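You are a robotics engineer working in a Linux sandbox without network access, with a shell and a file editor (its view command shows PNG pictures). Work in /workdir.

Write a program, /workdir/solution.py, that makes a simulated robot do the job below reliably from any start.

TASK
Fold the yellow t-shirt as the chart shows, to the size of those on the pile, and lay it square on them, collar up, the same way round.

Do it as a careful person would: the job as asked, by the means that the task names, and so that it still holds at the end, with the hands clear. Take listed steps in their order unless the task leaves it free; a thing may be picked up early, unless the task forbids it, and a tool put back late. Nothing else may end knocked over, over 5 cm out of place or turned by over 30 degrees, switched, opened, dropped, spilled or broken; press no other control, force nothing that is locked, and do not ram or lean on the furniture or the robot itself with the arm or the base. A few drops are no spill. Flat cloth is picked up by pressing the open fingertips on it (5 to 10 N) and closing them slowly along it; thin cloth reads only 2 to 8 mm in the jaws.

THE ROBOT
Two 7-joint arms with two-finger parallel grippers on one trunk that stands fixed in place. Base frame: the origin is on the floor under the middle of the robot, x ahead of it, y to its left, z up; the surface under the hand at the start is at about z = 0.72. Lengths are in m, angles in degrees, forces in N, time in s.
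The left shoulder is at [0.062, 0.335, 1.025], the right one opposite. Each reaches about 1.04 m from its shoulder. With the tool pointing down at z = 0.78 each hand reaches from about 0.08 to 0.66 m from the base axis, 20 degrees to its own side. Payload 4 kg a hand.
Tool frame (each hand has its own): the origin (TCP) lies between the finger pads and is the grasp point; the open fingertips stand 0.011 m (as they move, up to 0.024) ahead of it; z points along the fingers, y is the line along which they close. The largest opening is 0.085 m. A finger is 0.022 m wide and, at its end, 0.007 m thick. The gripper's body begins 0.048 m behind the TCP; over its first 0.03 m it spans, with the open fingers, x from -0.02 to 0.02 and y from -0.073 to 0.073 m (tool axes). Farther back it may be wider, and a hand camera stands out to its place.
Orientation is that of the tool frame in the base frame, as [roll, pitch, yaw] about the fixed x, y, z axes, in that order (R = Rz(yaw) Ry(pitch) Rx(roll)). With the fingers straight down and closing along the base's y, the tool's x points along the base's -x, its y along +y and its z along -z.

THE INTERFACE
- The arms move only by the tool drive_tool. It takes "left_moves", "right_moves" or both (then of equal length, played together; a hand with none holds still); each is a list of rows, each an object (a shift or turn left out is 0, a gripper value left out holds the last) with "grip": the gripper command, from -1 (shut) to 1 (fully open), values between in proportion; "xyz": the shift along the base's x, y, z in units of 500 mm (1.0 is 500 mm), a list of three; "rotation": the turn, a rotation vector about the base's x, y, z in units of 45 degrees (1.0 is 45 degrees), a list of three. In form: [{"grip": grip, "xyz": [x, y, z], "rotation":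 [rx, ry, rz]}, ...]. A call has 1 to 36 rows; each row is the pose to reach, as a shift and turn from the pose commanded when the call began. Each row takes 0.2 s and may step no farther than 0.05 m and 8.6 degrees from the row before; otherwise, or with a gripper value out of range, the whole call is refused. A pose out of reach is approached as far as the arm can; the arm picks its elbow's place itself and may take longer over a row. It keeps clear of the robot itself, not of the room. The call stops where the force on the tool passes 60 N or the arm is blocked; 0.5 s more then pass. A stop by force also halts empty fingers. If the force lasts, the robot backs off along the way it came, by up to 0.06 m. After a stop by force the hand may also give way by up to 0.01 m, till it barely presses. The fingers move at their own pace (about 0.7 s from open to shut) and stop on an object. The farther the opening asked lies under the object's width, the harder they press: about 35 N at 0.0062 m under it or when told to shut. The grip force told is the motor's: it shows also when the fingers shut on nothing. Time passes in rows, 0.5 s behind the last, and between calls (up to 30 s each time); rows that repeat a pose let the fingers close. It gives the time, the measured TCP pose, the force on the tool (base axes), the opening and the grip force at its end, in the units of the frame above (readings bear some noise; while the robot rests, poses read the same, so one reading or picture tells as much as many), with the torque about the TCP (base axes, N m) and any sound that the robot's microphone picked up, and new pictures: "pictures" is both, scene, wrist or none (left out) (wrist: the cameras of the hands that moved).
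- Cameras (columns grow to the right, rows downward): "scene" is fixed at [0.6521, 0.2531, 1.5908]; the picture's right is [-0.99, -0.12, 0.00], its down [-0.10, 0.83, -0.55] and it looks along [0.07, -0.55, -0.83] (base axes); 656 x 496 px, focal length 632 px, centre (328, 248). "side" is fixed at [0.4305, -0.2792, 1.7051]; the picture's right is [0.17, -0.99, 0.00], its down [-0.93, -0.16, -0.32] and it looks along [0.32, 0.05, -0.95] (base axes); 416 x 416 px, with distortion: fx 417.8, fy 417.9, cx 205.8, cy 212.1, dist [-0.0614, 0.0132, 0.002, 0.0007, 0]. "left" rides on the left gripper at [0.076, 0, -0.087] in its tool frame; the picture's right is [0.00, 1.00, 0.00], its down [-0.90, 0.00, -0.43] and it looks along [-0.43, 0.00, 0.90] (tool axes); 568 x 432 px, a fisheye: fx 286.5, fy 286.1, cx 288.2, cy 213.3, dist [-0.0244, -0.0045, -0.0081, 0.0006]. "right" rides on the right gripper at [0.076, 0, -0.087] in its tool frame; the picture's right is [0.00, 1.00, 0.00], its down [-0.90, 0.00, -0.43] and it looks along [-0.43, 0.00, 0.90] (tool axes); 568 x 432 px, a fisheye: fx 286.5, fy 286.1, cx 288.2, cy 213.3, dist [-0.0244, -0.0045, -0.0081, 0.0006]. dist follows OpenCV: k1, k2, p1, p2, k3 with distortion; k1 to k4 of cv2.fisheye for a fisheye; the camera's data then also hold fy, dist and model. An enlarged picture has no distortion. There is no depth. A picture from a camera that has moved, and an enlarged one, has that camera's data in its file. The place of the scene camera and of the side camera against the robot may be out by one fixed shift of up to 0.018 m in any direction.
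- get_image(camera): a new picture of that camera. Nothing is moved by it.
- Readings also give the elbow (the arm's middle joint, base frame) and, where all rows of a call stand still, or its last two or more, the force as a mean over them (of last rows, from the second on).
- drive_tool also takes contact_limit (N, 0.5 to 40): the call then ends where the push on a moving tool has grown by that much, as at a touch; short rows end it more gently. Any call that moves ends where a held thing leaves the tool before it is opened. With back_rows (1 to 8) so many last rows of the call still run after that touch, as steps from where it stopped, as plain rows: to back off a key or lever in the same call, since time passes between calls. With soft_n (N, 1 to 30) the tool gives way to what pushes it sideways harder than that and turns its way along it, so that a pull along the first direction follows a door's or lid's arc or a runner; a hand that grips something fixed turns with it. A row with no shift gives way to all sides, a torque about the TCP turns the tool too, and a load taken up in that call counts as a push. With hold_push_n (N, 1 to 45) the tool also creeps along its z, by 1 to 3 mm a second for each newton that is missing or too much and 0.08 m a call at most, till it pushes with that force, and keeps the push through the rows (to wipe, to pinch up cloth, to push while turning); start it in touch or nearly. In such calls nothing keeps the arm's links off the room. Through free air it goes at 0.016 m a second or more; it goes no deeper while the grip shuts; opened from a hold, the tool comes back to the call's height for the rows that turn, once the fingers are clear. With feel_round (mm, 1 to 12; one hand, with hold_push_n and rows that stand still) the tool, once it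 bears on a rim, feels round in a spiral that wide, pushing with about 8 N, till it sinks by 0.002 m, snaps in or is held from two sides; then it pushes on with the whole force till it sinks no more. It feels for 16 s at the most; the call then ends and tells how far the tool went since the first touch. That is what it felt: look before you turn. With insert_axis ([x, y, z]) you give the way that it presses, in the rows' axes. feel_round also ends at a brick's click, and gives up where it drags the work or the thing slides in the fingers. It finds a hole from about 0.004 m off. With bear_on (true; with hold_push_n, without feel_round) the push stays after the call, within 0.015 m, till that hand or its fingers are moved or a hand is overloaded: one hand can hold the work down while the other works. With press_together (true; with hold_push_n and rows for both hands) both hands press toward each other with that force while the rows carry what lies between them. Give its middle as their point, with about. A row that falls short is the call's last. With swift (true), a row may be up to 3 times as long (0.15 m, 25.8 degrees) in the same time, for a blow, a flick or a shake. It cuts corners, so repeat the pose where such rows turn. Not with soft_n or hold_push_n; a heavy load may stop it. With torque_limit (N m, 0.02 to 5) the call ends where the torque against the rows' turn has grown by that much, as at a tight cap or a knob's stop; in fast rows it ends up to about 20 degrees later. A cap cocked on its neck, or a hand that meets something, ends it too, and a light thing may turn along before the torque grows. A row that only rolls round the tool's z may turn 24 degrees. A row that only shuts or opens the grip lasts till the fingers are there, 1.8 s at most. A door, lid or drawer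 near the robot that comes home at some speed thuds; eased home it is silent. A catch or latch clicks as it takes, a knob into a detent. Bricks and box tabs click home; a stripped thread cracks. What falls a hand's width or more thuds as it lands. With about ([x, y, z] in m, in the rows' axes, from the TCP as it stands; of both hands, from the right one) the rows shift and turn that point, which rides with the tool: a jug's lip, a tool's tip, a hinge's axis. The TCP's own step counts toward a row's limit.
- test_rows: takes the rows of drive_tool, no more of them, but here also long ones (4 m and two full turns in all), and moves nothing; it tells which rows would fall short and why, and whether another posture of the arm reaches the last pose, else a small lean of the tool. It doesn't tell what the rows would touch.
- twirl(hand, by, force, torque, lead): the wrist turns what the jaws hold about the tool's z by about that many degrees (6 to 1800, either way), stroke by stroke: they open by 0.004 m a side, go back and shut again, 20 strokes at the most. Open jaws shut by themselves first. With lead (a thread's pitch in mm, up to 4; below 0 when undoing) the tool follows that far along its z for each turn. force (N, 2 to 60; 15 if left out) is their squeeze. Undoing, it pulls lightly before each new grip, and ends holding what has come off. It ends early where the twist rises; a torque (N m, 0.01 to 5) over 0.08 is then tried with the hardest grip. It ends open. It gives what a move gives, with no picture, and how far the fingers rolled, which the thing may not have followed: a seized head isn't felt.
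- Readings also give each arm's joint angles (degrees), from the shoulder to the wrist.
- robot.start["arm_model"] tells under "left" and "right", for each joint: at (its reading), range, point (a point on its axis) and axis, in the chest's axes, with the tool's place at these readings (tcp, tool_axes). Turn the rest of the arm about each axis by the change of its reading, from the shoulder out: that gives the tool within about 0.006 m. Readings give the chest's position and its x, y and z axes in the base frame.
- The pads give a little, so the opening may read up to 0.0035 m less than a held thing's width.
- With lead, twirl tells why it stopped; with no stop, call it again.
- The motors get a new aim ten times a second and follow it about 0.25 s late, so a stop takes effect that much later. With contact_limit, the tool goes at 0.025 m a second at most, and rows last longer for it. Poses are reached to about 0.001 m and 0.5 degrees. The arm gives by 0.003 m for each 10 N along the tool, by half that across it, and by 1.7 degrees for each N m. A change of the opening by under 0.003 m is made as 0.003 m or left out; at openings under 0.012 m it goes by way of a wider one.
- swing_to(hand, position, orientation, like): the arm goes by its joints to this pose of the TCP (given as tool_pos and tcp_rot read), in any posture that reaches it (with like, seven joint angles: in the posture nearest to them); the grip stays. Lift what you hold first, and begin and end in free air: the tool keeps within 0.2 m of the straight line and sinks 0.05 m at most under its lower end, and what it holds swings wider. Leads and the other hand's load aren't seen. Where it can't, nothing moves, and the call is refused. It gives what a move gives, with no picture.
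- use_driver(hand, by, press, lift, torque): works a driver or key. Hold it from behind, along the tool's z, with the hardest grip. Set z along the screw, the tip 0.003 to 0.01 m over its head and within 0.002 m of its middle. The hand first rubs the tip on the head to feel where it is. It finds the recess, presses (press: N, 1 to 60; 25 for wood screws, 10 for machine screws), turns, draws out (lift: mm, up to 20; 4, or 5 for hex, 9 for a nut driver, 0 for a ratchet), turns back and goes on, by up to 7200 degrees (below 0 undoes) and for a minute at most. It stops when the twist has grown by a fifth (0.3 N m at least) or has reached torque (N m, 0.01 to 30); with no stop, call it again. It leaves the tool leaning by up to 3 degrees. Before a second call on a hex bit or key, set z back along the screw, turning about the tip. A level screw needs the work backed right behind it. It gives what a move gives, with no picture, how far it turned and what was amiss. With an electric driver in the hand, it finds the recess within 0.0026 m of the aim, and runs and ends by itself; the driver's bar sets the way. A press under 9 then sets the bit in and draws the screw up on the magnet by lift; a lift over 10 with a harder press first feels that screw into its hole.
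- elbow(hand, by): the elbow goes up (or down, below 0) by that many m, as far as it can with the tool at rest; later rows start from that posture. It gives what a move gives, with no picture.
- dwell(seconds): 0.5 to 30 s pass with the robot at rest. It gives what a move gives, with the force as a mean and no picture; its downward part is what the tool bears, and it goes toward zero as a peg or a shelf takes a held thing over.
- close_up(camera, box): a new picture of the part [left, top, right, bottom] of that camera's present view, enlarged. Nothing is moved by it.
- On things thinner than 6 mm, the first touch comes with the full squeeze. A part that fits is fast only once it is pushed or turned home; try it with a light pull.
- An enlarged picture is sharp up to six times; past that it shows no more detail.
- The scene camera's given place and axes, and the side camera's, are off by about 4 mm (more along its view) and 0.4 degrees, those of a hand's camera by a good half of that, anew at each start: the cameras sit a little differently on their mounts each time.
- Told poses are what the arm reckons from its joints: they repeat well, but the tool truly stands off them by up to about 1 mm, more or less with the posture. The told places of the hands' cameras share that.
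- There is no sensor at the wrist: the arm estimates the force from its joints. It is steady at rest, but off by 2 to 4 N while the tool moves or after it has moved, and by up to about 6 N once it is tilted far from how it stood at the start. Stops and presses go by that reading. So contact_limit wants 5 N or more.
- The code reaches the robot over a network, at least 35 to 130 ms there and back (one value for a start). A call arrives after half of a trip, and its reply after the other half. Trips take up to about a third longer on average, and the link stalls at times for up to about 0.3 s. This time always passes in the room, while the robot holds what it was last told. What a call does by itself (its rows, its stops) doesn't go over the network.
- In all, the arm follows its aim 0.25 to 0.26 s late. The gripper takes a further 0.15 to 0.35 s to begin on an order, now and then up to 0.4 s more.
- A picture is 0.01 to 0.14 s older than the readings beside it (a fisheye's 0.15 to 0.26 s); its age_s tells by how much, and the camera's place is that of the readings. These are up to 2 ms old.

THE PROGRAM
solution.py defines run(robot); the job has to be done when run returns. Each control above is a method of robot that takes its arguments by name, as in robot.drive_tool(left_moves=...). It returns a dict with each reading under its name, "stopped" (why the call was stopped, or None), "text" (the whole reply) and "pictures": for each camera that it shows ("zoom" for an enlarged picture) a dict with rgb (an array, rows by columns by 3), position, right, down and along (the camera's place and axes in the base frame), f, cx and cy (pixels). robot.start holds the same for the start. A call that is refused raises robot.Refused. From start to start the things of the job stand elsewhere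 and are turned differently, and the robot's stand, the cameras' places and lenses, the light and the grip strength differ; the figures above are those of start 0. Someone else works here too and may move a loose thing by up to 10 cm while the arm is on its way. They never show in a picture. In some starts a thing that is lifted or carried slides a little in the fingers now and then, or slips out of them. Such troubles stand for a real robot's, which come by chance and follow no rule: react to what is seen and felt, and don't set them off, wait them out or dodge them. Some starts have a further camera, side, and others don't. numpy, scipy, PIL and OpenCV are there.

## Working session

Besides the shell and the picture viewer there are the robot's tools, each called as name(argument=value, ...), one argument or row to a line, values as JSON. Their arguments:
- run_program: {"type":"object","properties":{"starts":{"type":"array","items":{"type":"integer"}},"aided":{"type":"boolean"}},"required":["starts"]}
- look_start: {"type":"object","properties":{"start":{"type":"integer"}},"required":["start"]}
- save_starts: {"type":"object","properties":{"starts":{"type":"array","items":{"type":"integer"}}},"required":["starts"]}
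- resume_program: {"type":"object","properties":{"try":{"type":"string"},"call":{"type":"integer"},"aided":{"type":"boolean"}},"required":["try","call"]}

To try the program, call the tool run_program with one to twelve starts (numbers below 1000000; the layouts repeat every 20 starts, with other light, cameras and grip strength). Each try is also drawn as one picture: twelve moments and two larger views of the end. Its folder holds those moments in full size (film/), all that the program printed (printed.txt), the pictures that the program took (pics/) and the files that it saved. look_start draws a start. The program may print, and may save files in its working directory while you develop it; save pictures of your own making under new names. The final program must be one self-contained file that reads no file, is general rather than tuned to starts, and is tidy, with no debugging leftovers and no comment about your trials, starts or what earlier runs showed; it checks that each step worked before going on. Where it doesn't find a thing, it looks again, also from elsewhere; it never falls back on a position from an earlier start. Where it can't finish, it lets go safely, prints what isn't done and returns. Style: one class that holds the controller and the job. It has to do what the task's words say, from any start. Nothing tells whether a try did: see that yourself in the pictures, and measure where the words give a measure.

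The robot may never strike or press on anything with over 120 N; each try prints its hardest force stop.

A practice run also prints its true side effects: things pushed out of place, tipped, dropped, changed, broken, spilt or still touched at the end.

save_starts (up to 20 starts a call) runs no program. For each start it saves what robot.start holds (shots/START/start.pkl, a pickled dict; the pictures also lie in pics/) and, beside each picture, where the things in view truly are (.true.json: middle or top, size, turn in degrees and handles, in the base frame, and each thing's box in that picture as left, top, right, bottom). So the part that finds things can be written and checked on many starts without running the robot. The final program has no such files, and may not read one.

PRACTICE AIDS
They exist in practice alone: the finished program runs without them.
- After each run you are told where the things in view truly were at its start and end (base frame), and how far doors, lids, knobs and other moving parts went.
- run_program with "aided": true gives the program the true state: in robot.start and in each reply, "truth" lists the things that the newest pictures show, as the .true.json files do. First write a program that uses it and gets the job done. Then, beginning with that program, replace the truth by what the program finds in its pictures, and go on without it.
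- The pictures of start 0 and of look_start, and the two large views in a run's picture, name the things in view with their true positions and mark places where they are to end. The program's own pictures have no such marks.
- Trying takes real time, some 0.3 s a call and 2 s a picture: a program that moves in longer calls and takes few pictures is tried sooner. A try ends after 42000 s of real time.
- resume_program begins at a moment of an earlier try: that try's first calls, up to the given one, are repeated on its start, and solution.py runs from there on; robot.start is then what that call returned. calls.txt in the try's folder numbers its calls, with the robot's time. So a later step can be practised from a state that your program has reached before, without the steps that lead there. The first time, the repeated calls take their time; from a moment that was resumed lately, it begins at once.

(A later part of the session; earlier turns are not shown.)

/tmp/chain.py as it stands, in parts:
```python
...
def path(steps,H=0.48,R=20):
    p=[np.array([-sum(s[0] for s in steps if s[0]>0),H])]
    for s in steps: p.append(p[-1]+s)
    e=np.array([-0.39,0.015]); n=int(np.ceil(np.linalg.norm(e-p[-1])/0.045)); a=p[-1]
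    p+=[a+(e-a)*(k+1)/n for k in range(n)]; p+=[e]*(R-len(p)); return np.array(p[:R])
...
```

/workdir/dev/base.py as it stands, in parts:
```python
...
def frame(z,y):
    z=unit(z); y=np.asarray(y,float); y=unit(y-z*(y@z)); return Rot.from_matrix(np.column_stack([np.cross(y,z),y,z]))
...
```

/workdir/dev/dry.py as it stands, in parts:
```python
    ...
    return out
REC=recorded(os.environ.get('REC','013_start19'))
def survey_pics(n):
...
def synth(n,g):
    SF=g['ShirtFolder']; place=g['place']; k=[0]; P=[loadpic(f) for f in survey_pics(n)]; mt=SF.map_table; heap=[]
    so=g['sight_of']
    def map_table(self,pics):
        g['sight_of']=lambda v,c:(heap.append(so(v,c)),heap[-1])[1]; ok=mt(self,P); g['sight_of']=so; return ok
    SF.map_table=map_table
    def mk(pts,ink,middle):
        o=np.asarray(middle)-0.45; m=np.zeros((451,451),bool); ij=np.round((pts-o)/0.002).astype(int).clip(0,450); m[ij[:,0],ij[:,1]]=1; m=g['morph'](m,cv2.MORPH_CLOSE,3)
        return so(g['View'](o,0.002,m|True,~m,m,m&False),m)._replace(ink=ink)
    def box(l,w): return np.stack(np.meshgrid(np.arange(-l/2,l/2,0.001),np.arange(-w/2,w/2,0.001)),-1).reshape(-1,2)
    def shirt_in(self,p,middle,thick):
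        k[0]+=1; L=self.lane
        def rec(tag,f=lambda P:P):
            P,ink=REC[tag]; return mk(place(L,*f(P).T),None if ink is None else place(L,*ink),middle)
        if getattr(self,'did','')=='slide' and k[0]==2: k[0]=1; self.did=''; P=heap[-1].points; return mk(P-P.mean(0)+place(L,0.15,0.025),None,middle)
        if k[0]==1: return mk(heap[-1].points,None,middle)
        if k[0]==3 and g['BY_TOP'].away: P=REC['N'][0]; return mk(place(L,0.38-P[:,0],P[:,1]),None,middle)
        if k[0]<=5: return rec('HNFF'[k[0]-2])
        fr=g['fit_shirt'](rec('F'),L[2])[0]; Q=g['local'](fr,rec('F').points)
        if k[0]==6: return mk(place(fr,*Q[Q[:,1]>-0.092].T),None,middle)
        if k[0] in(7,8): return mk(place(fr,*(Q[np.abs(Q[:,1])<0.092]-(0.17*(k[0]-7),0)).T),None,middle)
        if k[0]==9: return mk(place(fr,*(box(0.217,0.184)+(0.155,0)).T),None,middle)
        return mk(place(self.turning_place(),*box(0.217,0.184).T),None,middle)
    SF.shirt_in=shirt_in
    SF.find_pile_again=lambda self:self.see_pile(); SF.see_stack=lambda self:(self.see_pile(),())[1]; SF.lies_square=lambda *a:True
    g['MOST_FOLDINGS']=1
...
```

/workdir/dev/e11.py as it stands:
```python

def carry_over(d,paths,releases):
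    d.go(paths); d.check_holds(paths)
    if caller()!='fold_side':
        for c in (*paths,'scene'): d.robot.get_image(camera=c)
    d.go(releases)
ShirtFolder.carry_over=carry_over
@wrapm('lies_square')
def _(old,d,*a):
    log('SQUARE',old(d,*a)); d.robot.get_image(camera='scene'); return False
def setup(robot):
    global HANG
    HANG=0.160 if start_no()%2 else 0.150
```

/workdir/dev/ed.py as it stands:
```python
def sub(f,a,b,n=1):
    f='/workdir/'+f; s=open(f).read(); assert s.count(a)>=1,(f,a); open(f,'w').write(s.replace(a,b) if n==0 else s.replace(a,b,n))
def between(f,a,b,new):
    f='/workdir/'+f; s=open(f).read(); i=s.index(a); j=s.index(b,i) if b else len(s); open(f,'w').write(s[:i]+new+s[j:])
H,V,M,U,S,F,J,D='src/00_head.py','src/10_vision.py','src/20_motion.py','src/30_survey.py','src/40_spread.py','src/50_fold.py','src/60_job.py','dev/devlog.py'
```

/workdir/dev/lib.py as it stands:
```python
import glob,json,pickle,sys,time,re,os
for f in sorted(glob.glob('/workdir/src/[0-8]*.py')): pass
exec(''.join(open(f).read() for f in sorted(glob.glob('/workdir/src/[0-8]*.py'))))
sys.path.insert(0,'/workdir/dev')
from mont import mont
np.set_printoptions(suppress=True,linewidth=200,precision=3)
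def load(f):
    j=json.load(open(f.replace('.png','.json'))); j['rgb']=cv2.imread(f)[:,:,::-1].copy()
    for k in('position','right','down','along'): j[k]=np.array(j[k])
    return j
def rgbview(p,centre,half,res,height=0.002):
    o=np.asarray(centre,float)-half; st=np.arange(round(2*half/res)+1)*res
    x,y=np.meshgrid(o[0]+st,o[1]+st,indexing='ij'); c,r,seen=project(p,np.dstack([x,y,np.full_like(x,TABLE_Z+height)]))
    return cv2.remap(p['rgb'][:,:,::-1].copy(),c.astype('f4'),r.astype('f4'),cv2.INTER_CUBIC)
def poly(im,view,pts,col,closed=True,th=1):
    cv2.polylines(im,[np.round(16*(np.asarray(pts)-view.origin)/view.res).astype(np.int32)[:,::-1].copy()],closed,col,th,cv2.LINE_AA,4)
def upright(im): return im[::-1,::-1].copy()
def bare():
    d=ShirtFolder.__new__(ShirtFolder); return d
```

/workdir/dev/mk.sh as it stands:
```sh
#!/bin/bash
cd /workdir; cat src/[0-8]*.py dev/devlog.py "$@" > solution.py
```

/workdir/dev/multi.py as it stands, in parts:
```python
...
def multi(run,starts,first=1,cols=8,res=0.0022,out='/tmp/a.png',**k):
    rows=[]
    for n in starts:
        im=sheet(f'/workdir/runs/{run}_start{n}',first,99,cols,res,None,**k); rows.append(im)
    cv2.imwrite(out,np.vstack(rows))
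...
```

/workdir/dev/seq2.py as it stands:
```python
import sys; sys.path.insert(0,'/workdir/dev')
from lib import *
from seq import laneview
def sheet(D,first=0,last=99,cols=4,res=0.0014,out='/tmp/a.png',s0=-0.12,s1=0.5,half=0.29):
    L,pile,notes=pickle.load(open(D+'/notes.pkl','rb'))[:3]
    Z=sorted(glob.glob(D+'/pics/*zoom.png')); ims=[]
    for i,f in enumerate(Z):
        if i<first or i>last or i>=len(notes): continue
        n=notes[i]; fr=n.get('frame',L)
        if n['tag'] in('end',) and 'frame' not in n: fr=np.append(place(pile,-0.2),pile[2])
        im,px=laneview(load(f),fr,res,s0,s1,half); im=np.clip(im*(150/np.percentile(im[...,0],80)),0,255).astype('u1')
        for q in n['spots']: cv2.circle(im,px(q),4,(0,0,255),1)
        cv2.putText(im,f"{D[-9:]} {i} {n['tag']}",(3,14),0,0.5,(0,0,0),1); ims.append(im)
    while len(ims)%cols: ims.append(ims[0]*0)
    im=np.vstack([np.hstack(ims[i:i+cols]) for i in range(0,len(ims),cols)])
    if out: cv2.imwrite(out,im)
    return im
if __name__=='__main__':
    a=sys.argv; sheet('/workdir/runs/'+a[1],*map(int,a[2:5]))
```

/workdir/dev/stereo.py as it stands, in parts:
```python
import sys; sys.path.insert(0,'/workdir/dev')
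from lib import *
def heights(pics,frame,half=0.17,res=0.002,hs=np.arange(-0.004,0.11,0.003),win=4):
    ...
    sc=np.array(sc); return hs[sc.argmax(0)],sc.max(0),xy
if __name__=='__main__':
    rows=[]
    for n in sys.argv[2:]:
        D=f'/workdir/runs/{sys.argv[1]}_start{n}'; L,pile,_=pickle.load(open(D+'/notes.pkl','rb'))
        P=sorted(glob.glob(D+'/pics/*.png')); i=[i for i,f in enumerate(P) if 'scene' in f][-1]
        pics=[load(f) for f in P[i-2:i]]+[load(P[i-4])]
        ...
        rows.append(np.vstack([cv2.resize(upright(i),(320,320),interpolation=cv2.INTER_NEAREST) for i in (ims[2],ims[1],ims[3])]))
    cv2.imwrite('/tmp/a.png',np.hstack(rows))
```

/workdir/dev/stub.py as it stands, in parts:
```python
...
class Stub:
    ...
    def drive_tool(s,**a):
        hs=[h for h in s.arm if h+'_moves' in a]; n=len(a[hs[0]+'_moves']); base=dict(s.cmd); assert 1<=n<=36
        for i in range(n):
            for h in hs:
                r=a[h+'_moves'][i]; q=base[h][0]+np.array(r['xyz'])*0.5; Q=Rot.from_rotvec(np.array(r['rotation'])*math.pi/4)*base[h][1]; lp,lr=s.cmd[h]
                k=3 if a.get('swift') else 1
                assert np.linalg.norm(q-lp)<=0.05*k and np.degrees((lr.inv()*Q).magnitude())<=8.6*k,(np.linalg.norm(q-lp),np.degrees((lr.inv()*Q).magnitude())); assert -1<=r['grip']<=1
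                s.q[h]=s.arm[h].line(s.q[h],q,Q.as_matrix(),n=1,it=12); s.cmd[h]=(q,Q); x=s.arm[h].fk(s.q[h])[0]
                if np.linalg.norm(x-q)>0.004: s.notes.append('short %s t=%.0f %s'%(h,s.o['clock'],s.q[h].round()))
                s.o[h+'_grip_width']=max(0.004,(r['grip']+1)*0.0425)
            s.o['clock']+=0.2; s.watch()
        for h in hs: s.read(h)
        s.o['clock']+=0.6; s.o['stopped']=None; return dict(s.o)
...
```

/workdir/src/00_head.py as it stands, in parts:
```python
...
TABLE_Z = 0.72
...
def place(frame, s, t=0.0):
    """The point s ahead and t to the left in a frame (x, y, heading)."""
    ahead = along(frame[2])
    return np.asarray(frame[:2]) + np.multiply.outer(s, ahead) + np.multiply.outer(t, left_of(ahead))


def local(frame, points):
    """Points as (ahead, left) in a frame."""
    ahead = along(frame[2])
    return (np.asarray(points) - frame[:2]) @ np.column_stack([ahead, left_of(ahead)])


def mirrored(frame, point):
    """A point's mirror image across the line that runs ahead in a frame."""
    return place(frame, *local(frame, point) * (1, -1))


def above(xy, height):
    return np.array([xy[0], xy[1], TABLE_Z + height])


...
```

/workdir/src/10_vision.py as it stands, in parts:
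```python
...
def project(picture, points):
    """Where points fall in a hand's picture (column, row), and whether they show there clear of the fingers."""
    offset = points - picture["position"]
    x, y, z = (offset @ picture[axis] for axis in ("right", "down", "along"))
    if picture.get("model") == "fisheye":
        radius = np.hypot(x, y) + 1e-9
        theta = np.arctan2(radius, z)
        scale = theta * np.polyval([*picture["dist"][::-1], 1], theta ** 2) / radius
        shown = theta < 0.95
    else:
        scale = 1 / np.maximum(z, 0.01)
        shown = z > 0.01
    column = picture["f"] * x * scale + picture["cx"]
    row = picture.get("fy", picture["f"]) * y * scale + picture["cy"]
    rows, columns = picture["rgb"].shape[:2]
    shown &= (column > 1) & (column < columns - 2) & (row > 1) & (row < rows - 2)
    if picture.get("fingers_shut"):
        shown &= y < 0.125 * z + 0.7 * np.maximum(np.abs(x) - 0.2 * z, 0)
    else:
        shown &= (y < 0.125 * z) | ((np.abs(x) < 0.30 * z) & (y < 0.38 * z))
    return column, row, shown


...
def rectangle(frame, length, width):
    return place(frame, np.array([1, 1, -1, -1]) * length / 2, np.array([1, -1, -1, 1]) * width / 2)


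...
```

```bash
cd /workdir; python3 dev/dataset.py | cut -c1-100; PYTHONPATH=dev python3 - <<'E'
from ed import *
Y='dev/dry.py'
sub(Y,"'013_start19'","'015_start51'")
sub(Y,"        if k[0]==3 and g['BY_TOP'].away: P=REC['N'][0]; return mk(place(L,0.38-P[:,0],P[:,1]),None,middle)\n","")
sub(Y,"if k[0]<=5: return rec('HNFF'[k[0]-2])","if k[0]<=4: return rec('HTF'[k[0]-2])")
between(Y,"        if k[0]==6:","        return mk(place(self.turning","""        who=sys._getframe(1).f_code.co_name; who=g['caller'](('shirt_in','see_shirt'))
        if who=='fold_side':
            cuts.append(last[0]); keep=np.ones(len(Q),bool)
            for side,ends in cuts: keep&=~((side*Q[:,1]>0.092)&((len(ends)==2)|((Q[:,0]>0.14)==(ends[0][0]>0.2))))
            return mk(place(fr,*Q[keep].T),None,middle)
        if who=='collar_end': return mk(place(fr,*(Q[np.abs(Q[:,1])<0.092]-(0.17,0)).T),None,middle)
        if who=='fold': return mk(place(fr,*(box(0.217,0.184)+(0.155,0)).T),None,middle)
""")
sub(Y,"    SF.shirt_in=shirt_in","""    cuts=[]; last=[None]; ps=SF.plan_side
    def plan_side(self,frame,side,lie,ends,bite): o=ps(self,frame,side,lie,ends,bite); last[0]=(side,ends); return o
    SF.plan_side=plan_side
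    SF.shirt_in=shirt_in""")
sub('dev/stub.py','max(0.004,(r','max(0.006,(r')
sub(H,'''def mirrored(frame, point):
    """A point's mirror image across the line that runs ahead in a frame."""
    return place(frame, *local(frame, point) * (1, -1))


''','')
E
dev/mk.sh dev/e11.py; (python3 dev/dry.py 0 1 2 3 4 5 6 7 8 9 > /tmp/d1 2>&1 & python3 dev/dry.py 10 11 12 13 14 15 16 17 18 19 > /tmp/d2 2>&1; wait); cut -c1-230 /tmp/d1 /tmp/d2; grep TRANSFER /tmp/x_start{0,3,4,13,9,16}/log.txt; grep -c GRIPS /tmp/x_start?/log.txt /tmp/x_start1?/log.txt | tr '\n' ' '
```

```text
354 Counter({('015', 'side'): 30, ('010', 'F45'): 16, ('014', 'side'): 16, ('015', 'slide'): 16, ('0
0 t 158 emin -0.61 gap -0.012 at 87 [] 0 [] [' (.535,.000,.000) (.132,.171,.182,.041,.124) SHIRT (']
1 t 182 emin -0.74 gap 0.069 at 163 [] 0 [] [' (.600,-.305,16.000) (.061,.076,.030,.025,.112) SHIR']
2 t 150 emin -0.40 gap 0.027 at 84 [] 0 [] [' (.540,.285,.000) (.028,.056,.094,.007,.015) SHIRT (']
3 t 182 emin -0.78 gap 0.069 at 163 [] 0 [] [' (.640,-.335,12.000) (-.013,.005,-.016,-.014,.057) S']
4 t 171 emin -0.78 gap 0.036 at 103 [] 0 [] [' (.570,-.310,12.000) (.061,.078,.046,.026,.130) SHIR']
5 t 171 emin -0.69 gap 0.049 at 106 [] 0 [] [' (.615,-.290,20.000) (.050,.087,.030,.026,.027) SHIR']
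6 t 153 emin -0.48 gap 0.010 at 82 [] 0 [] [' (.550,.075,8.000) (.066,.106,.116,.043,.078) SHIRT ']
7 t 153 emin -0.51 gap -0.004 at 85 [] 0 [] [' (.550,.075,8.000) (.066,.106,.116,.044,.082) SHIRT ']
8 t 152 emin -0.47 gap -0.004 at 84 [] 0 [] [' (.540,.095,4.000) (.085,.123,.138,.041,.060) SHIRT ']
9 t 177 emin -0.31 gap 0.019 at 80 [] 0 [] [' (.525,.385,.000) (-.011,.012,.017,-.008,-.010) SHIR']
10 t 150 emin -0.49 gap -0.003 at 84 [] 0 [] [' (.535,.165,4.000) (.064,.099,.122,.038,.059) SHIRT ']
11 t 154 emin -0.37 gap -0.003 at 88 [] 0 [] [' (.510,.275,.000) (.059,.086,.119,.025,.037) SHIRT (']
12 t 148 emin -0.36 gap -0.010 at 70 [] 0 [] [' (.565,.230,.000) (.030,.061,.103,.029,.056) SHIRT (']
13 t 172 emin -0.73 gap 0.049 at 107 [] 0 [] [' (.605,-.305,20.000) (.061,.093,.025,.023,.056) SHIR']
14 t 166 emin -0.34 gap -0.005 at 74 [] 0 [] [' (.485,.410,.000) (.008,.028,.014,.005,.008) SHIRT (']
15 t 167 emin -0.38 gap 0.003 at 81 [] 0 [] [' (.495,.390,.000) (.011,.033,.027,.012,.015) SHIRT (']
16 t 165 emin -0.32 gap 0.062 at 75 [] 0 [] [' (.480,.435,.000) (-.003,.016,-.006,-.003,-.005) SHI']
17 t 187 emin -0.69 gap 0.067 at 179 [] 0 [] [' (.640,-.265,16.000) (.026,.057,.035,.027,.059) SHIR']
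18 t 150 emin -0.38 gap 0.010 at 84 [] 0 [] [' (.525,.270,.000) (.048,.076,.115,.039,.026) SHIRT (']
19 t 153 emin -0.38 gap 0.001 at 84 [] 0 [] [' (.515,.260,.000) (.061,.090,.129,.026,.051) SHIRT (']
/tmp/x_start0/log.txt:TRANSFER l (.026,.072) h0.045 f-90 s(50,-40) r (.043,-.074) h0.016 f-90 s(3,13)
/tmp/x_start3/log.txt:TRANSFER l (.035,.072) h0.047 f-90 s(62,-27) r (.052,-.075) h0.016 f-90 s(-12,14)
/tmp/x_start4/log.txt:TRANSFER l (.026,.072) h0.045 f-90 s(64,-19) r (.042,-.074) h0.016 f-90 s(-9,14)
/tmp/x_start13/log.txt:TRANSFER l (.035,.072) h0.047 f-90 s(57,-12) r (.053,-.075) h0.016 f-90 s(-9,13)
/tmp/x_start9/log.txt:TRANSFER r (.053,-.075) h0.016 f90 s(20,21) l (.053,.072) h0.016 f90 s(-6,-17)
/tmp/x_start16/log.txt:TRANSFER r (.042,-.072) h0.016 f90 s(10,36) l (.043,.075) h0.016 f90 s(6,-15)
/tmp/x_start0/log.txt:7 /tmp/x_start1/log.txt:9 /tmp/x_start2/log.txt:7 /tmp/x_start3/log.txt:9 /tmp/x_start4/log.txt:8 /tmp/x_start5/log.txt:8 /tmp/x_start6/log.txt:7 /tmp/x_start7/log.txt:7 /tmp/x_start8/log.txt:7 /tmp/x_start9/log.txt:8 /tmp/x_start10/log.txt:7 /tmp/x_start11/log.txt:7 /tmp/x_start12/log.txt:7 /tmp/x_start13/log.txt:8 /tmp/x_start14/log.txt:8 /tmp/x_start15/log.txt:8 /tmp/x_start16/log.txt:8 /tmp/x_start17/log.txt:9 /tmp/x_start18/log.txt:7 /tmp/x_start19/log.txt:7 
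```

run_program(
  starts=[63,22,24,25,32,34,38,21],
  aided=true,
)

```text
start 63: the program ran to its end; ended at 248 s after 103 calls; force stops 0; side effects: print tee is still touched; picture: runs/016_start63/film.png
truly, at the start (base frame, m): yellow t-shirt middle [0.713, -0.34, 0.746], its own corners (two of the hem, then the upper outer ends) [[0.724, -0.355, 0.721], [0.727, -0.288, 0.721], [0.729, -0.246, 0.725], [0.728, -0.437, 0.721]], the middle of its top edge [0.776, -0.243, 0.721], 24% lying open; folded yellow t-shirt middle [0.521, -0.565, 0.751], turned -130.0 degrees; folded yellow t-shirt middle [0.527, -0.577, 0.73], turned -133.0 degrees; folding chart middle [0.685, -0.867, 0.853], turned -154.0 degrees
truly, at the end (base frame, m): yellow t-shirt middle [0.536, -0.572, 0.775], its own corners (two of the hem, then the upper outer ends) [[0.663, -0.631, 0.749], [0.611, -0.653, 0.772], [0.557, -0.555, 0.77], [0.565, -0.521, 0.78]], the middle of its top edge [0.578, -0.629, 0.786], 26% lying open; folded yellow t-shirt middle [0.521, -0.565, 0.751], turned -130.0 degrees; folded yellow t-shirt middle [0.527, -0.577, 0.73], turned -133.0 degrees; folding chart middle [0.685, -0.867, 0.853], turned -154.0 degrees

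start 22: the program ran to its end; ended at 227 s after 101 calls; force stops 0; side effects: print tee is still touched; picture: runs/016_start22/film.png
truly, at the start (base frame, m): yellow t-shirt middle [0.688, 0.31, 0.746], its own corners (two of the hem, then the upper outer ends) [[0.704, 0.3, 0.721], [0.681, 0.363, 0.721], [0.666, 0.402, 0.725], [0.74, 0.226, 0.721]], the middle of its top edge [0.708, 0.423, 0.721], 24% lying open
truly, at the end (base frame, m): yellow t-shirt middle [0.674, 0.184, 0.743], its own corners (two of the hem, then the upper outer ends) [[0.764, 0.184, 0.724], [0.738, 0.131, 0.745], [0.654, 0.123, 0.76], [0.677, 0.21, 0.745]], the middle of its top edge [0.718, 0.133, 0.749], 20% lying open; folded yellow t-shirt middle [0.723, -0.043, 0.751], turned -93.0 degrees; folded yellow t-shirt middle [0.733, -0.055, 0.73], turned -96.0 degrees; folding chart middle [1.128, 0.096, 0.853], turned -77.0 degrees

start 24: the program ran to its end; ended at 258 s after 104 calls; force stops 0; side effects: print tee is still touched; picture: runs/016_start24/film.png
truly, at the start (base frame, m): yellow t-shirt middle [0.606, -0.263, 0.746], its own corners (two of the hem, then the upper outer ends) [[0.614, -0.28, 0.721], [0.629, -0.215, 0.721], [0.638, -0.174, 0.725], [0.604, -0.362, 0.721]], the middle of its top edge [0.684, -0.179, 0.721], 24% lying open; folded yellow t-shirt middle [0.401, -0.587, 0.751], turned -145.0 degrees; folded yellow t-shirt middle [0.397, -0.603, 0.73], turned -147.0 degrees; folding chart middle [0.623, -0.838, 0.853], turned -117.0 degrees
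truly, at the end (base frame, m): yellow t-shirt middle [0.738, -0.309, 0.775], its own corners (two of the hem, then the upper outer ends) [[0.787, -0.25, 0.722], [0.818, -0.351, 0.814], [0.77, -0.335, 0.84], [0.742, -0.17, 0.734]], the middle of its top edge [0.822, -0.332, 0.805], 21% lying open

start 25: the program ran to its end; ended at 251 s after 102 calls; force stops 0; side effects: none; picture: runs/016_start25/film.png
truly, at the start (base frame, m): yellow t-shirt middle [0.684, -0.244, 0.746], its own corners (two of the hem, then the upper outer ends) [[0.689, -0.262, 0.721], [0.715, -0.2, 0.721], [0.73, -0.161, 0.725], [0.665, -0.341, 0.721]], the middle of its top edge [0.775, -0.174, 0.721], 24% lying open; folded yellow t-shirt middle [0.451, -0.47, 0.751], turned -133.0 degrees; folded yellow t-shirt middle [0.455, -0.482, 0.73], turned -135.0 degrees
truly, at the end (base frame, m): yellow t-shirt middle [0.74, -0.257, 0.742], its own corners (two of the hem, then the upper outer ends) [[0.614, -0.092, 0.722], [0.747, -0.219, 0.721], [0.827, -0.306, 0.723], [0.746, -0.165, 0.721]], the middle of its top edge [0.839, -0.313, 0.737], 29% lying open; folded yellow t-shirt middle [0.451, -0.47, 0.751], turned -133.0 degrees; folded yellow t-shirt middle [0.455, -0.482, 0.73], turned -135.0 degrees

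start 32: the program ran to its end; ended at 218 s after 95 calls; force stops 0; side effects: print tee is still touched; picture: runs/016_start32/film.png
truly, at the start (base frame, m): yellow t-shirt middle [0.721, 0.219, 0.746], its own corners (two of the hem, then the upper outer ends) [[0.738, 0.212, 0.721], [0.708, 0.271, 0.721], [0.689, 0.309, 0.725], [0.782, 0.142, 0.721]], the middle of its top edge [0.729, 0.334, 0.721], 24% lying open
truly, at the end (base frame, m): yellow t-shirt middle [0.696, 0.175, 0.845], its own corners (two of the hem, then the upper outer ends) [[0.801, 0.201, 0.861], [0.735, 0.236, 0.935], [0.69, 0.175, 0.865], [0.735, 0.206, 0.733]], the middle of its top edge [0.722, 0.233, 0.907], 12% lying open; folded yellow t-shirt middle [0.724, -0.128, 0.751], turned -97.0 degrees; folded yellow t-shirt middle [0.733, -0.144, 0.73], turned -100.0 degrees

start 34: the program ran to its end; ended at 255 s after 109 calls; force stops 0; side effects: print tee is still touched; picture: runs/016_start34/film.png
truly, at the start (base frame, m): yellow t-shirt middle [0.652, 0.41, 0.746], its own corners (two of the hem, then the upper outer ends) [[0.67, 0.406, 0.721], [0.628, 0.458, 0.721], [0.6, 0.49, 0.725], [0.728, 0.348, 0.721]], the middle of its top edge [0.633, 0.524, 0.721], 24% lying open; folded yellow t-shirt middle [0.703, 0.064, 0.751], turned -121.0 degrees
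truly, at the end (base frame, m): yellow t-shirt middle [0.753, 0.407, 1.153], its own corners (two of the hem, then the upper outer ends) [[0.726, 0.499, 1.092], [0.743, 0.327, 1.047], [0.744, 0.39, 1.059], [0.737, 0.441, 1.175]], the middle of its top edge [0.729, 0.494, 1.121], 17% lying open

start 38: the program ran to its end; ended at 244 s after 87 calls; force stops 0; side effects: print tee is still touched; picture: runs/016_start38/film.png
truly, at the start (base frame, m): yellow t-shirt middle [0.61, 0.299, 0.746], its own corners (two of the hem, then the upper outer ends) [[0.626, 0.29, 0.721], [0.601, 0.352, 0.721], [0.585, 0.391, 0.725], [0.664, 0.216, 0.721]], the middle of its top edge [0.627, 0.413, 0.721], 24% lying open
truly, at the end (base frame, m): yellow t-shirt middle [0.755, 0.281, 0.727], its own corners (two of the hem, then the upper outer ends) [[0.536, 0.19, 0.739], [0.528, 0.384, 0.733], [0.846, 0.42, 0.721], [0.857, 0.219, 0.734]], the middle of its top edge [0.953, 0.266, 0.722], 70% lying open; folded yellow t-shirt middle [0.736, -0.094, 0.751], turned -76.0 degrees; folded yellow t-shirt middle [0.749, -0.093, 0.73], turned -79.0 degrees; folding chart middle [1.054, -0.089, 0.853], turned -78.0 degrees

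start 21: the program ran to its end; ended at 262 s after 113 calls; force stops 0; side effects: print tee is still touched; picture: runs/016_start21/film.png
truly, at the start (base frame, m): yellow t-shirt middle [0.603, -0.242, 0.746], its own corners (two of the hem, then the upper outer ends) [[0.61, -0.259, 0.721], [0.63, -0.195, 0.721], [0.642, -0.155, 0.725], [0.594, -0.34, 0.721]], the middle of its top edge [0.688, -0.164, 0.721], 24% lying open; folded yellow t-shirt middle [0.4, -0.53, 0.751], turned -118.0 degrees; folded yellow t-shirt middle [0.409, -0.539, 0.73], turned -121.0 degrees
truly, at the end (base frame, m): yellow t-shirt middle [0.711, -0.247, 0.732], its own corners (two of the hem, then the upper outer ends) [[0.602, -0.2, 0.729], [0.629, -0.287, 0.742], [0.668, -0.305, 0.73], [0.711, -0.232, 0.733]], the middle of its top edge [0.601, -0.276, 0.722], 28% lying open; folded yellow t-shirt middle [0.4, -0.53, 0.751], turned -118.0 degrees; folded yellow t-shirt middle [0.409, -0.539, 0.73], turned -121.0 degrees
```

```bash
cd /workdir; for n in 63 22 24 25 32 34 38 21; do echo == $n; grep -E '^(HOLD|FIT|STRIP|COLLAR|PACKET|OVER|STACK|SQUARE|SETBACK|END|TIMEUP|Trace|TRANSFER|  !!)| pinch 12r' runs/016_start$n/log.txt | sed "s/ J([^)]*)//g; s/'//g" | cut -c1-210; done
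```

```text
== 63
HOLD H lay 0 misses 0 match 0.28 area 0.035
HOLD T lay 1 misses 0 match 0.34 area 0.092
HOLD F lay 2 misses 0 match 0.60 area 0.102
FIT True (.005,.011) -0 err 0.0058 hem 0.017
STRIP (.863,-.274,12.672) (.412,.183) over (5,10,12,4)
COLLAR (.012,.031)
PACKET (.804,-.262,15.672) (.206,.185) over (3,3,10,3)
PACKET (.727,-.336,194.500) (.212,.189) over (3,3,9,3)
TRANSFER l (.035,.069) h0.047 f-90 s(62,-26) r (.053,-.079) h0.016 f-90 s(-12,14)
 pinch 12r 154s t=217 L(.655,-.287,.732) F(-2,1,6) w8.0 R(.691,-.427,.725) F(1,1,4) w7.6
OVER (-6,-1,26,4) True H (40,68,80,96,118)
STACK end centre (.016,.007) corners [(.137,.094), (-.066,.095), (-.065,-.089), (.142,-.053)] neck (.085,-.009) {top_z: 0.819, lies_open: 0.26} [((.000,.002), 0), ((.013,-.003), -3)]
SQUARE False
TIMEUP
== 22
HOLD H lay 0 misses 0 match 0.28 area 0.035
HOLD T lay 1 misses 0 match 0.30 area 0.097
HOLD F lay 2 misses 0 match 0.70 area 0.103
FIT True (.006,.007) 2 err 0.0071 hem 0.005
STRIP (.768,.294,.553) (.427,.177) over (2,3,10,2)
COLLAR (-.006,-.014)
PACKET (.706,.278,-2.947) (.208,.179) over (2,2,8,1)
  !! [(.707,.260,.779)] stopped in row 2 (left hand): the held thing left the tool; the commanded pose is now the measured one | left joints allow a turn about the tools z of: [340.0, -60.0] stopped in row 2 (l
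PACKET (.714,.264,171.500) (.211,.180) over (5,3,7,3)
TRANSFER l (.043,.072) h0.016 f90 s(10,-18) r (.043,-.073) h0.016 f90 s(2,27)
 pinch 12r 119s t=171 R(.656,.202,.731) F(-4,2,7) w7.7 L(.677,.343,.726) F(0,-2,7) w5.6
OVER (-8,-1,15,6) True H (56,68,74,80,82)
STACK end centre (.002,-.004) corners [(-.078,.095), (-.096,-.077), (.103,-.087), (.134,.061)] neck (.089,-.015) {top_z: 0.808, lies_open: 0.26} [((.001,-.002), 0), ((.012,-.014), -3)]
SQUARE True
HOLD H lay 0 misses 0 match 0.24 area 0.029
TIMEUP
== 24
HOLD H lay 0 misses 0 match 0.28 area 0.034
FIT False (-.039,.057) -10 err 0.0137 hem 0.067
HOLD T lay 1 misses 0 match 0.36 area 0.109
HOLD F lay 2 misses 0 match 0.61 area 0.102
FIT True (-.005,-.025) 3 err 0.0082 hem 0.017
STRIP (.818,-.258,19.130) (.417,.203) over (9,6,12,6)
COLLAR (-.003,.004)
PACKET (.757,-.273,19.630) (.211,.203) over (4,6,11,8)
PACKET (.675,-.249,190.500) (.213,.205) over (4,4,10,7)
TRANSFER l (.026,.082) h0.045 f-90 s(61,-18) r (.042,-.082) h0.016 f-90 s(-9,14)
 pinch 12r 190s t=213 L(.614,-.177,.727) F(-0,2,3) w8.6 R(.644,-.338,.727) F(-2,2,7) w9.0
OVER (-7,6,11,13) True H (51,68,78,92,98)
STACK end centre (-.003,-.001) corners [(-.083,.105), (-.095,-.090), (.086,-.092), (.130,.068)] neck (.051,-.016) {top_z: 0.826, lies_open: 0.28} [((-.000,-.002), -1), ((.010,-.014), -3)]
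SQUARE True
TIMEUP
== 25
HOLD H lay 0 misses 0 match 0.28 area 0.034
HOLD T lay 1 misses 0 match 0.35 area 0.096
HOLD F lay 2 misses 0 match 0.50 area 0.096
FIT True (-.002,-.007) 2 err 0.0064 hem 0.012
STRIP (.823,-.211,22.033) (.423,.186) over (3,14,11,2)
COLLAR (-.001,-.017)
PACKET (.764,-.250,18.533) (.214,.189) over (3,7,10,4)
PACKET (.681,-.220,193.000) (.218,.191) over (2,13,12,3)
TRANSFER l (.053,.081) h0.016 f-90 s(37,-27) r (.053,-.079) h0.016 f-90 s(-10,15)
 pinch 12r 102s t=196 L(.610,-.154,.726) F(-1,1,2) w5.5 R(.648,-.310,.728) F(-3,-0,8) w8.0
OVER (-6,5,4,4) True H (62,72,78,86,108)
STACK end centre (-.002,-.007) corners [(-.089,.092), (-.105,-.088), (.090,-.098), (.104,.101)] neck (.047,.002) {top_z: 0.821, lies_open: 0.27} [((.005,-.003), 0), ((.017,-.009), -2)]
SQUARE True
TIMEUP
== 32
HOLD H lay 0 misses 0 match 0.27 area 0.035
HOLD T lay 1 misses 0 match 0.25 area 0.087
HOLD F lay 2 misses 0 match 0.71 area 0.106
FIT True (-.000,-.010) 1 err 0.0076 hem 0.021
STRIP (.781,.200,3.632) (.420,.190) over (5,8,13,3)
COLLAR (-.002,-.012)
PACKET (.719,.190,3.132) (.207,.192) over (2,2,11,2)
PACKET (.695,.198,176.500) (.210,.194) over (3,4,13,3)
TRANSFER l (.042,.081) h0.016 f-90 s(15,-25) r (.042,-.081) h0.016 f-90 s(1,15)
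 pinch 12r 165s t=169 R(.644,.118,.726) F(-1,1,7) w8.1 L(.653,.281,.727) F(-2,1,5) w5.2
SETBACK the fingers have missed the cloth
PACKET (.706,.196,181.000) (.200,.192) over (2,6,12,3)
TRANSFER l (.035,.083) h0.016 f-90 s(13,-29) r (.035,-.077) h0.016 f-90 s(-2,15)
 pinch 12r 126s t=183 R(.662,.118,.727) F(-3,2,6) w8.1 L(.660,.278,.727) F(-2,0,5) w6.4
OVER (-6,4,14,7) True H (62,70,76,80,86)
STACK end centre (-.001,.003) corners [(-.091,.095), (-.086,-.098), (.106,-.086), (.131,.074)] neck (.081,.011) {top_z: 0.802, lies_open: 0.28} [((.004,.001), 1), ((.015,-.014), -2)]
SQUARE True
TIMEUP
== 34
HOLD H lay 0 misses 0 match 0.26 area 0.034
HOLD T lay 1 misses 0 match 0.27 area 0.087
HOLD F lay 2 misses 0 match 0.56 area 0.089
FIT True (-.008,.006) 3 err 0.0054 hem 0.018
STRIP (.699,.424,4.473) (.413,.201) over (8,6,10,3)
COLLAR (.008,-.018)
PACKET (.640,.400,2.973) (.211,.204) over (5,6,8,5)
  !! [(.646,.391,.778)] stopped in row 2 (left hand): the held thing left the tool; the commanded pose is now the measured one | left joints allow a turn about the tools z of: [340.0, -80.0] stopped in row 2 (l
PACKET (.644,.391,172.500) (.211,.207) over (5,7,10,3)
SETBACK the shirt is not folded square and to the piles size
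TRANSFER r (.043,-.084) h0.016 f90 s(-9,26) l (.042,.091) h0.016 f90 s(14,-6)
 pinch 12r 105s t=199 R(.585,.316,.729) F(-1,0,6) w4.5 L(.607,.488,.726) F(-2,1,5) w3.3
SETBACK the fingers have missed the cloth
PACKET (.655,.392,173.000) (.207,.207) over (5,6,7,4)
SETBACK the shirt is not folded square and to the piles size
TRANSFER r (.034,-.085) h0.016 f90 s(-9,26) l (.034,.090) h0.016 f90 s(12,-3)
 pinch 12r 156s t=213 R(.603,.316,.729) F(-3,-1,8) w5.1 L(.624,.488,.725) F(-3,1,5) w4.5
SETBACK the fingers have missed the cloth
PACKET (.667,.390,174.000) (.205,.207) over (5,7,9,4)
TRANSFER r (.027,-.083) h0.016 f90 s(-9,26) l (.027,.090) h0.016 f90 s(13,-10)
 pinch 12r 143s t=225 R(.623,.314,.730) F(-3,-1,7) w6.3 L(.641,.485,.726) F(-2,1,5) w4.8
SETBACK the fingers have missed the cloth
PACKET (.679,.391,176.500) (.201,.207) over (3,7,11,7)
SETBACK the shirt is not folded square and to the piles size
SETBACK the folded shirt could not be picked up
HOLD H lay 0 misses 0 match 0.31 area 0.040
TIMEUP
== 38
HOLD H lay 0 misses 0 match 0.27 area 0.034
HOLD T lay 1 misses 0 match 0.28 area 0.096
HOLD F lay 2 misses 0 match 0.61 area 0.101
FIT False (-.006,-.011) 4 err 0.0079 hem 0.028
HOLD T lay 3 misses 0 match 0.82 area 0.131
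FIT False (.010,-.035) 5 err 0.0103 hem 0.050
HOLD F lay 4 misses 0 match 0.83 area 0.133
FIT False (-.005,.012) -0 err 0.0069 hem 0.019
HOLD T lay 5 misses 0 match 0.93 area 0.135
FIT False (.029,-.013) 5 err 0.0083 hem 0.043
HOLD F lay 6 misses 0 match 0.71 area 0.134
HOLD T lay 7 misses 0 match 0.57 area 0.123
FIT False (.030,-.004) 0 err 0.0060 hem 0.038
HOLD F lay 8 misses 0 match 0.81 area 0.132
FIT True (-.001,-.028) 6 err 0.0072 hem 0.018
TIMEUP
== 21
HOLD H lay 0 misses 0 match 0.28 area 0.033
HOLD T lay 1 misses 0 match 0.33 area 0.097
HOLD F lay 2 misses 0 match 0.71 area 0.109
FIT True (-.011,-.019) 3 err 0.0083 hem 0.021
STRIP (.804,-.256,18.327) (.412,.190) over (2,5,13,7)
COLLAR (.008,-.020)
PACKET (.750,-.287,18.327) (.208,.191) over (2,2,12,6)
PACKET (.664,-.243,187.500) (.208,.191) over (3,3,12,3)
TRANSFER l (.053,.074) h0.016 f-90 s(27,-40) r (.053,-.076) h0.016 f-90 s(-11,15)
 pinch 12r 149s t=208 L(.596,-.178,.729) F(-0,1,5) w4.8 R(.617,-.326,.728) F(-2,-1,8) w8.5
SETBACK the fingers have missed the cloth
PACKET (.675,-.242,188.000) (.206,.191) over (2,3,9,4)
TRANSFER l (.045,.074) h0.016 f-90 s(26,-37) r (.045,-.074) h0.016 f-90 s(-11,15)
 pinch 12r 143s t=223 L(.615,-.177,.728) F(-1,-1,5) w4.8 R(.635,-.324,.728) F(-1,0,10) w8.5
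SETBACK the fingers have missed the cloth
PACKET (.690,-.242,187.500) (.207,.190) over (2,3,9,5)
TRANSFER l (.037,.074) h0.016 f-90 s(23,-39) r (.037,-.074) h0.016 f-90 s(-11,15)
 pinch 12r 132s t=237 L(.637,-.176,.728) F(0,-2,7) w5.3 R(.658,-.322,.728) F(-3,-1,11) w9.7
SETBACK the fingers have missed the cloth
PACKET (.698,-.243,190.500) (.209,.189) over (2,3,9,5)
SETBACK the folded shirt could not be picked up
HOLD H lay 0 misses 0 match 0.35 area 0.040
TIMEUP
```

```bash
cd /workdir; cat > dev/ends.py <<'E'
import sys; sys.path.insert(0,'/workdir/dev')
from seq2 import *
from stereo import heights
def end_sheet(run,starts,W=370):
    cols=[]
    for n in starts:
        D=f'/workdir/runs/{run}_start{n}'; L,pile,notes=pickle.load(open(D+'/notes.pkl','rb'))[:3]
        P=sorted(glob.glob(D+'/pics/*.png')); Z=[i for i,f in enumerate(P) if 'zoom' in f]; tags=[x['tag'] for x in notes]
        for e in [i for i,t in enumerate(tags) if t=='end']:
            fr=notes[e]['frame']; pile=np.append(place(fr,0.2),fr[2]); i=Z[e]
            pics=[load(f) for f in P[i-3:i]]; H,C,xy=heights(pics,pile,half=0.17,res=0.002,hs=np.arange(-0.004,0.13,0.002))
            st=np.arange(-0.17,0.17,0.34/W); s,t=np.meshgrid(st,st,indexing='ij'); z=load(P[i]); c,r,_=project(z,np.dstack([place(pile,s,t),np.full_like(s,TABLE_Z+0.06)]))
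            im=cv2.remap(z['rgb'][...,::-1].copy(),c.astype('f4'),r.astype('f4'),cv2.INTER_CUBIC); im=np.clip(im*(170/np.percentile(im[...,2],90)),0,255).astype('u1')
            col=cv2.applyColorMap(np.clip((H-0.03)/0.08*255,0,255).astype('u1'),cv2.COLORMAP_JET); col[C<0.3]=0; col=cv2.resize(col,im.shape[:2],interpolation=cv2.INTER_NEAREST)
            for a in(im,col): cv2.rectangle(a,*[(int((0.17+k*0.0945)/0.34*W),int((0.17+k*0.1145)/0.34*W)) for k in(-1,1)],(255,255,255),1)
            before=cv2.resize(cv2.imread(P[Z[e-1]]),im.shape[:2]); cv2.putText(before,str(n),(3,16),0,0.6,(0,0,255),2)
            sc=[f for f in P[i:i+2] if 'scene' in f]; extra=[]
            if sc:
                p=load(sc[0]); c,r,_=project(p,above(pile,0.05)[None]); m=p['f']*0.19/np.linalg.norm(p['position']-above(pile,0.05))
                extra=[cv2.resize(cv2.getRectSubPix(cv2.imread(sc[0]),(int(2*m),)*2,(float(c[0]),float(r[0]))),im.shape[:2],interpolation=cv2.INTER_CUBIC)]
            cols.append(np.vstack([before,upright(im),upright(col),*(extra or [im*0])]))
    cv2.imwrite('/tmp/a.png',np.hstack(cols))
if __name__=='__main__': end_sheet(sys.argv[1],sys.argv[2:],370 if len(sys.argv)<8 else 250)
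E
python3 dev/ends.py 016 63 22 24 25 32
```

```text
(no output)
```

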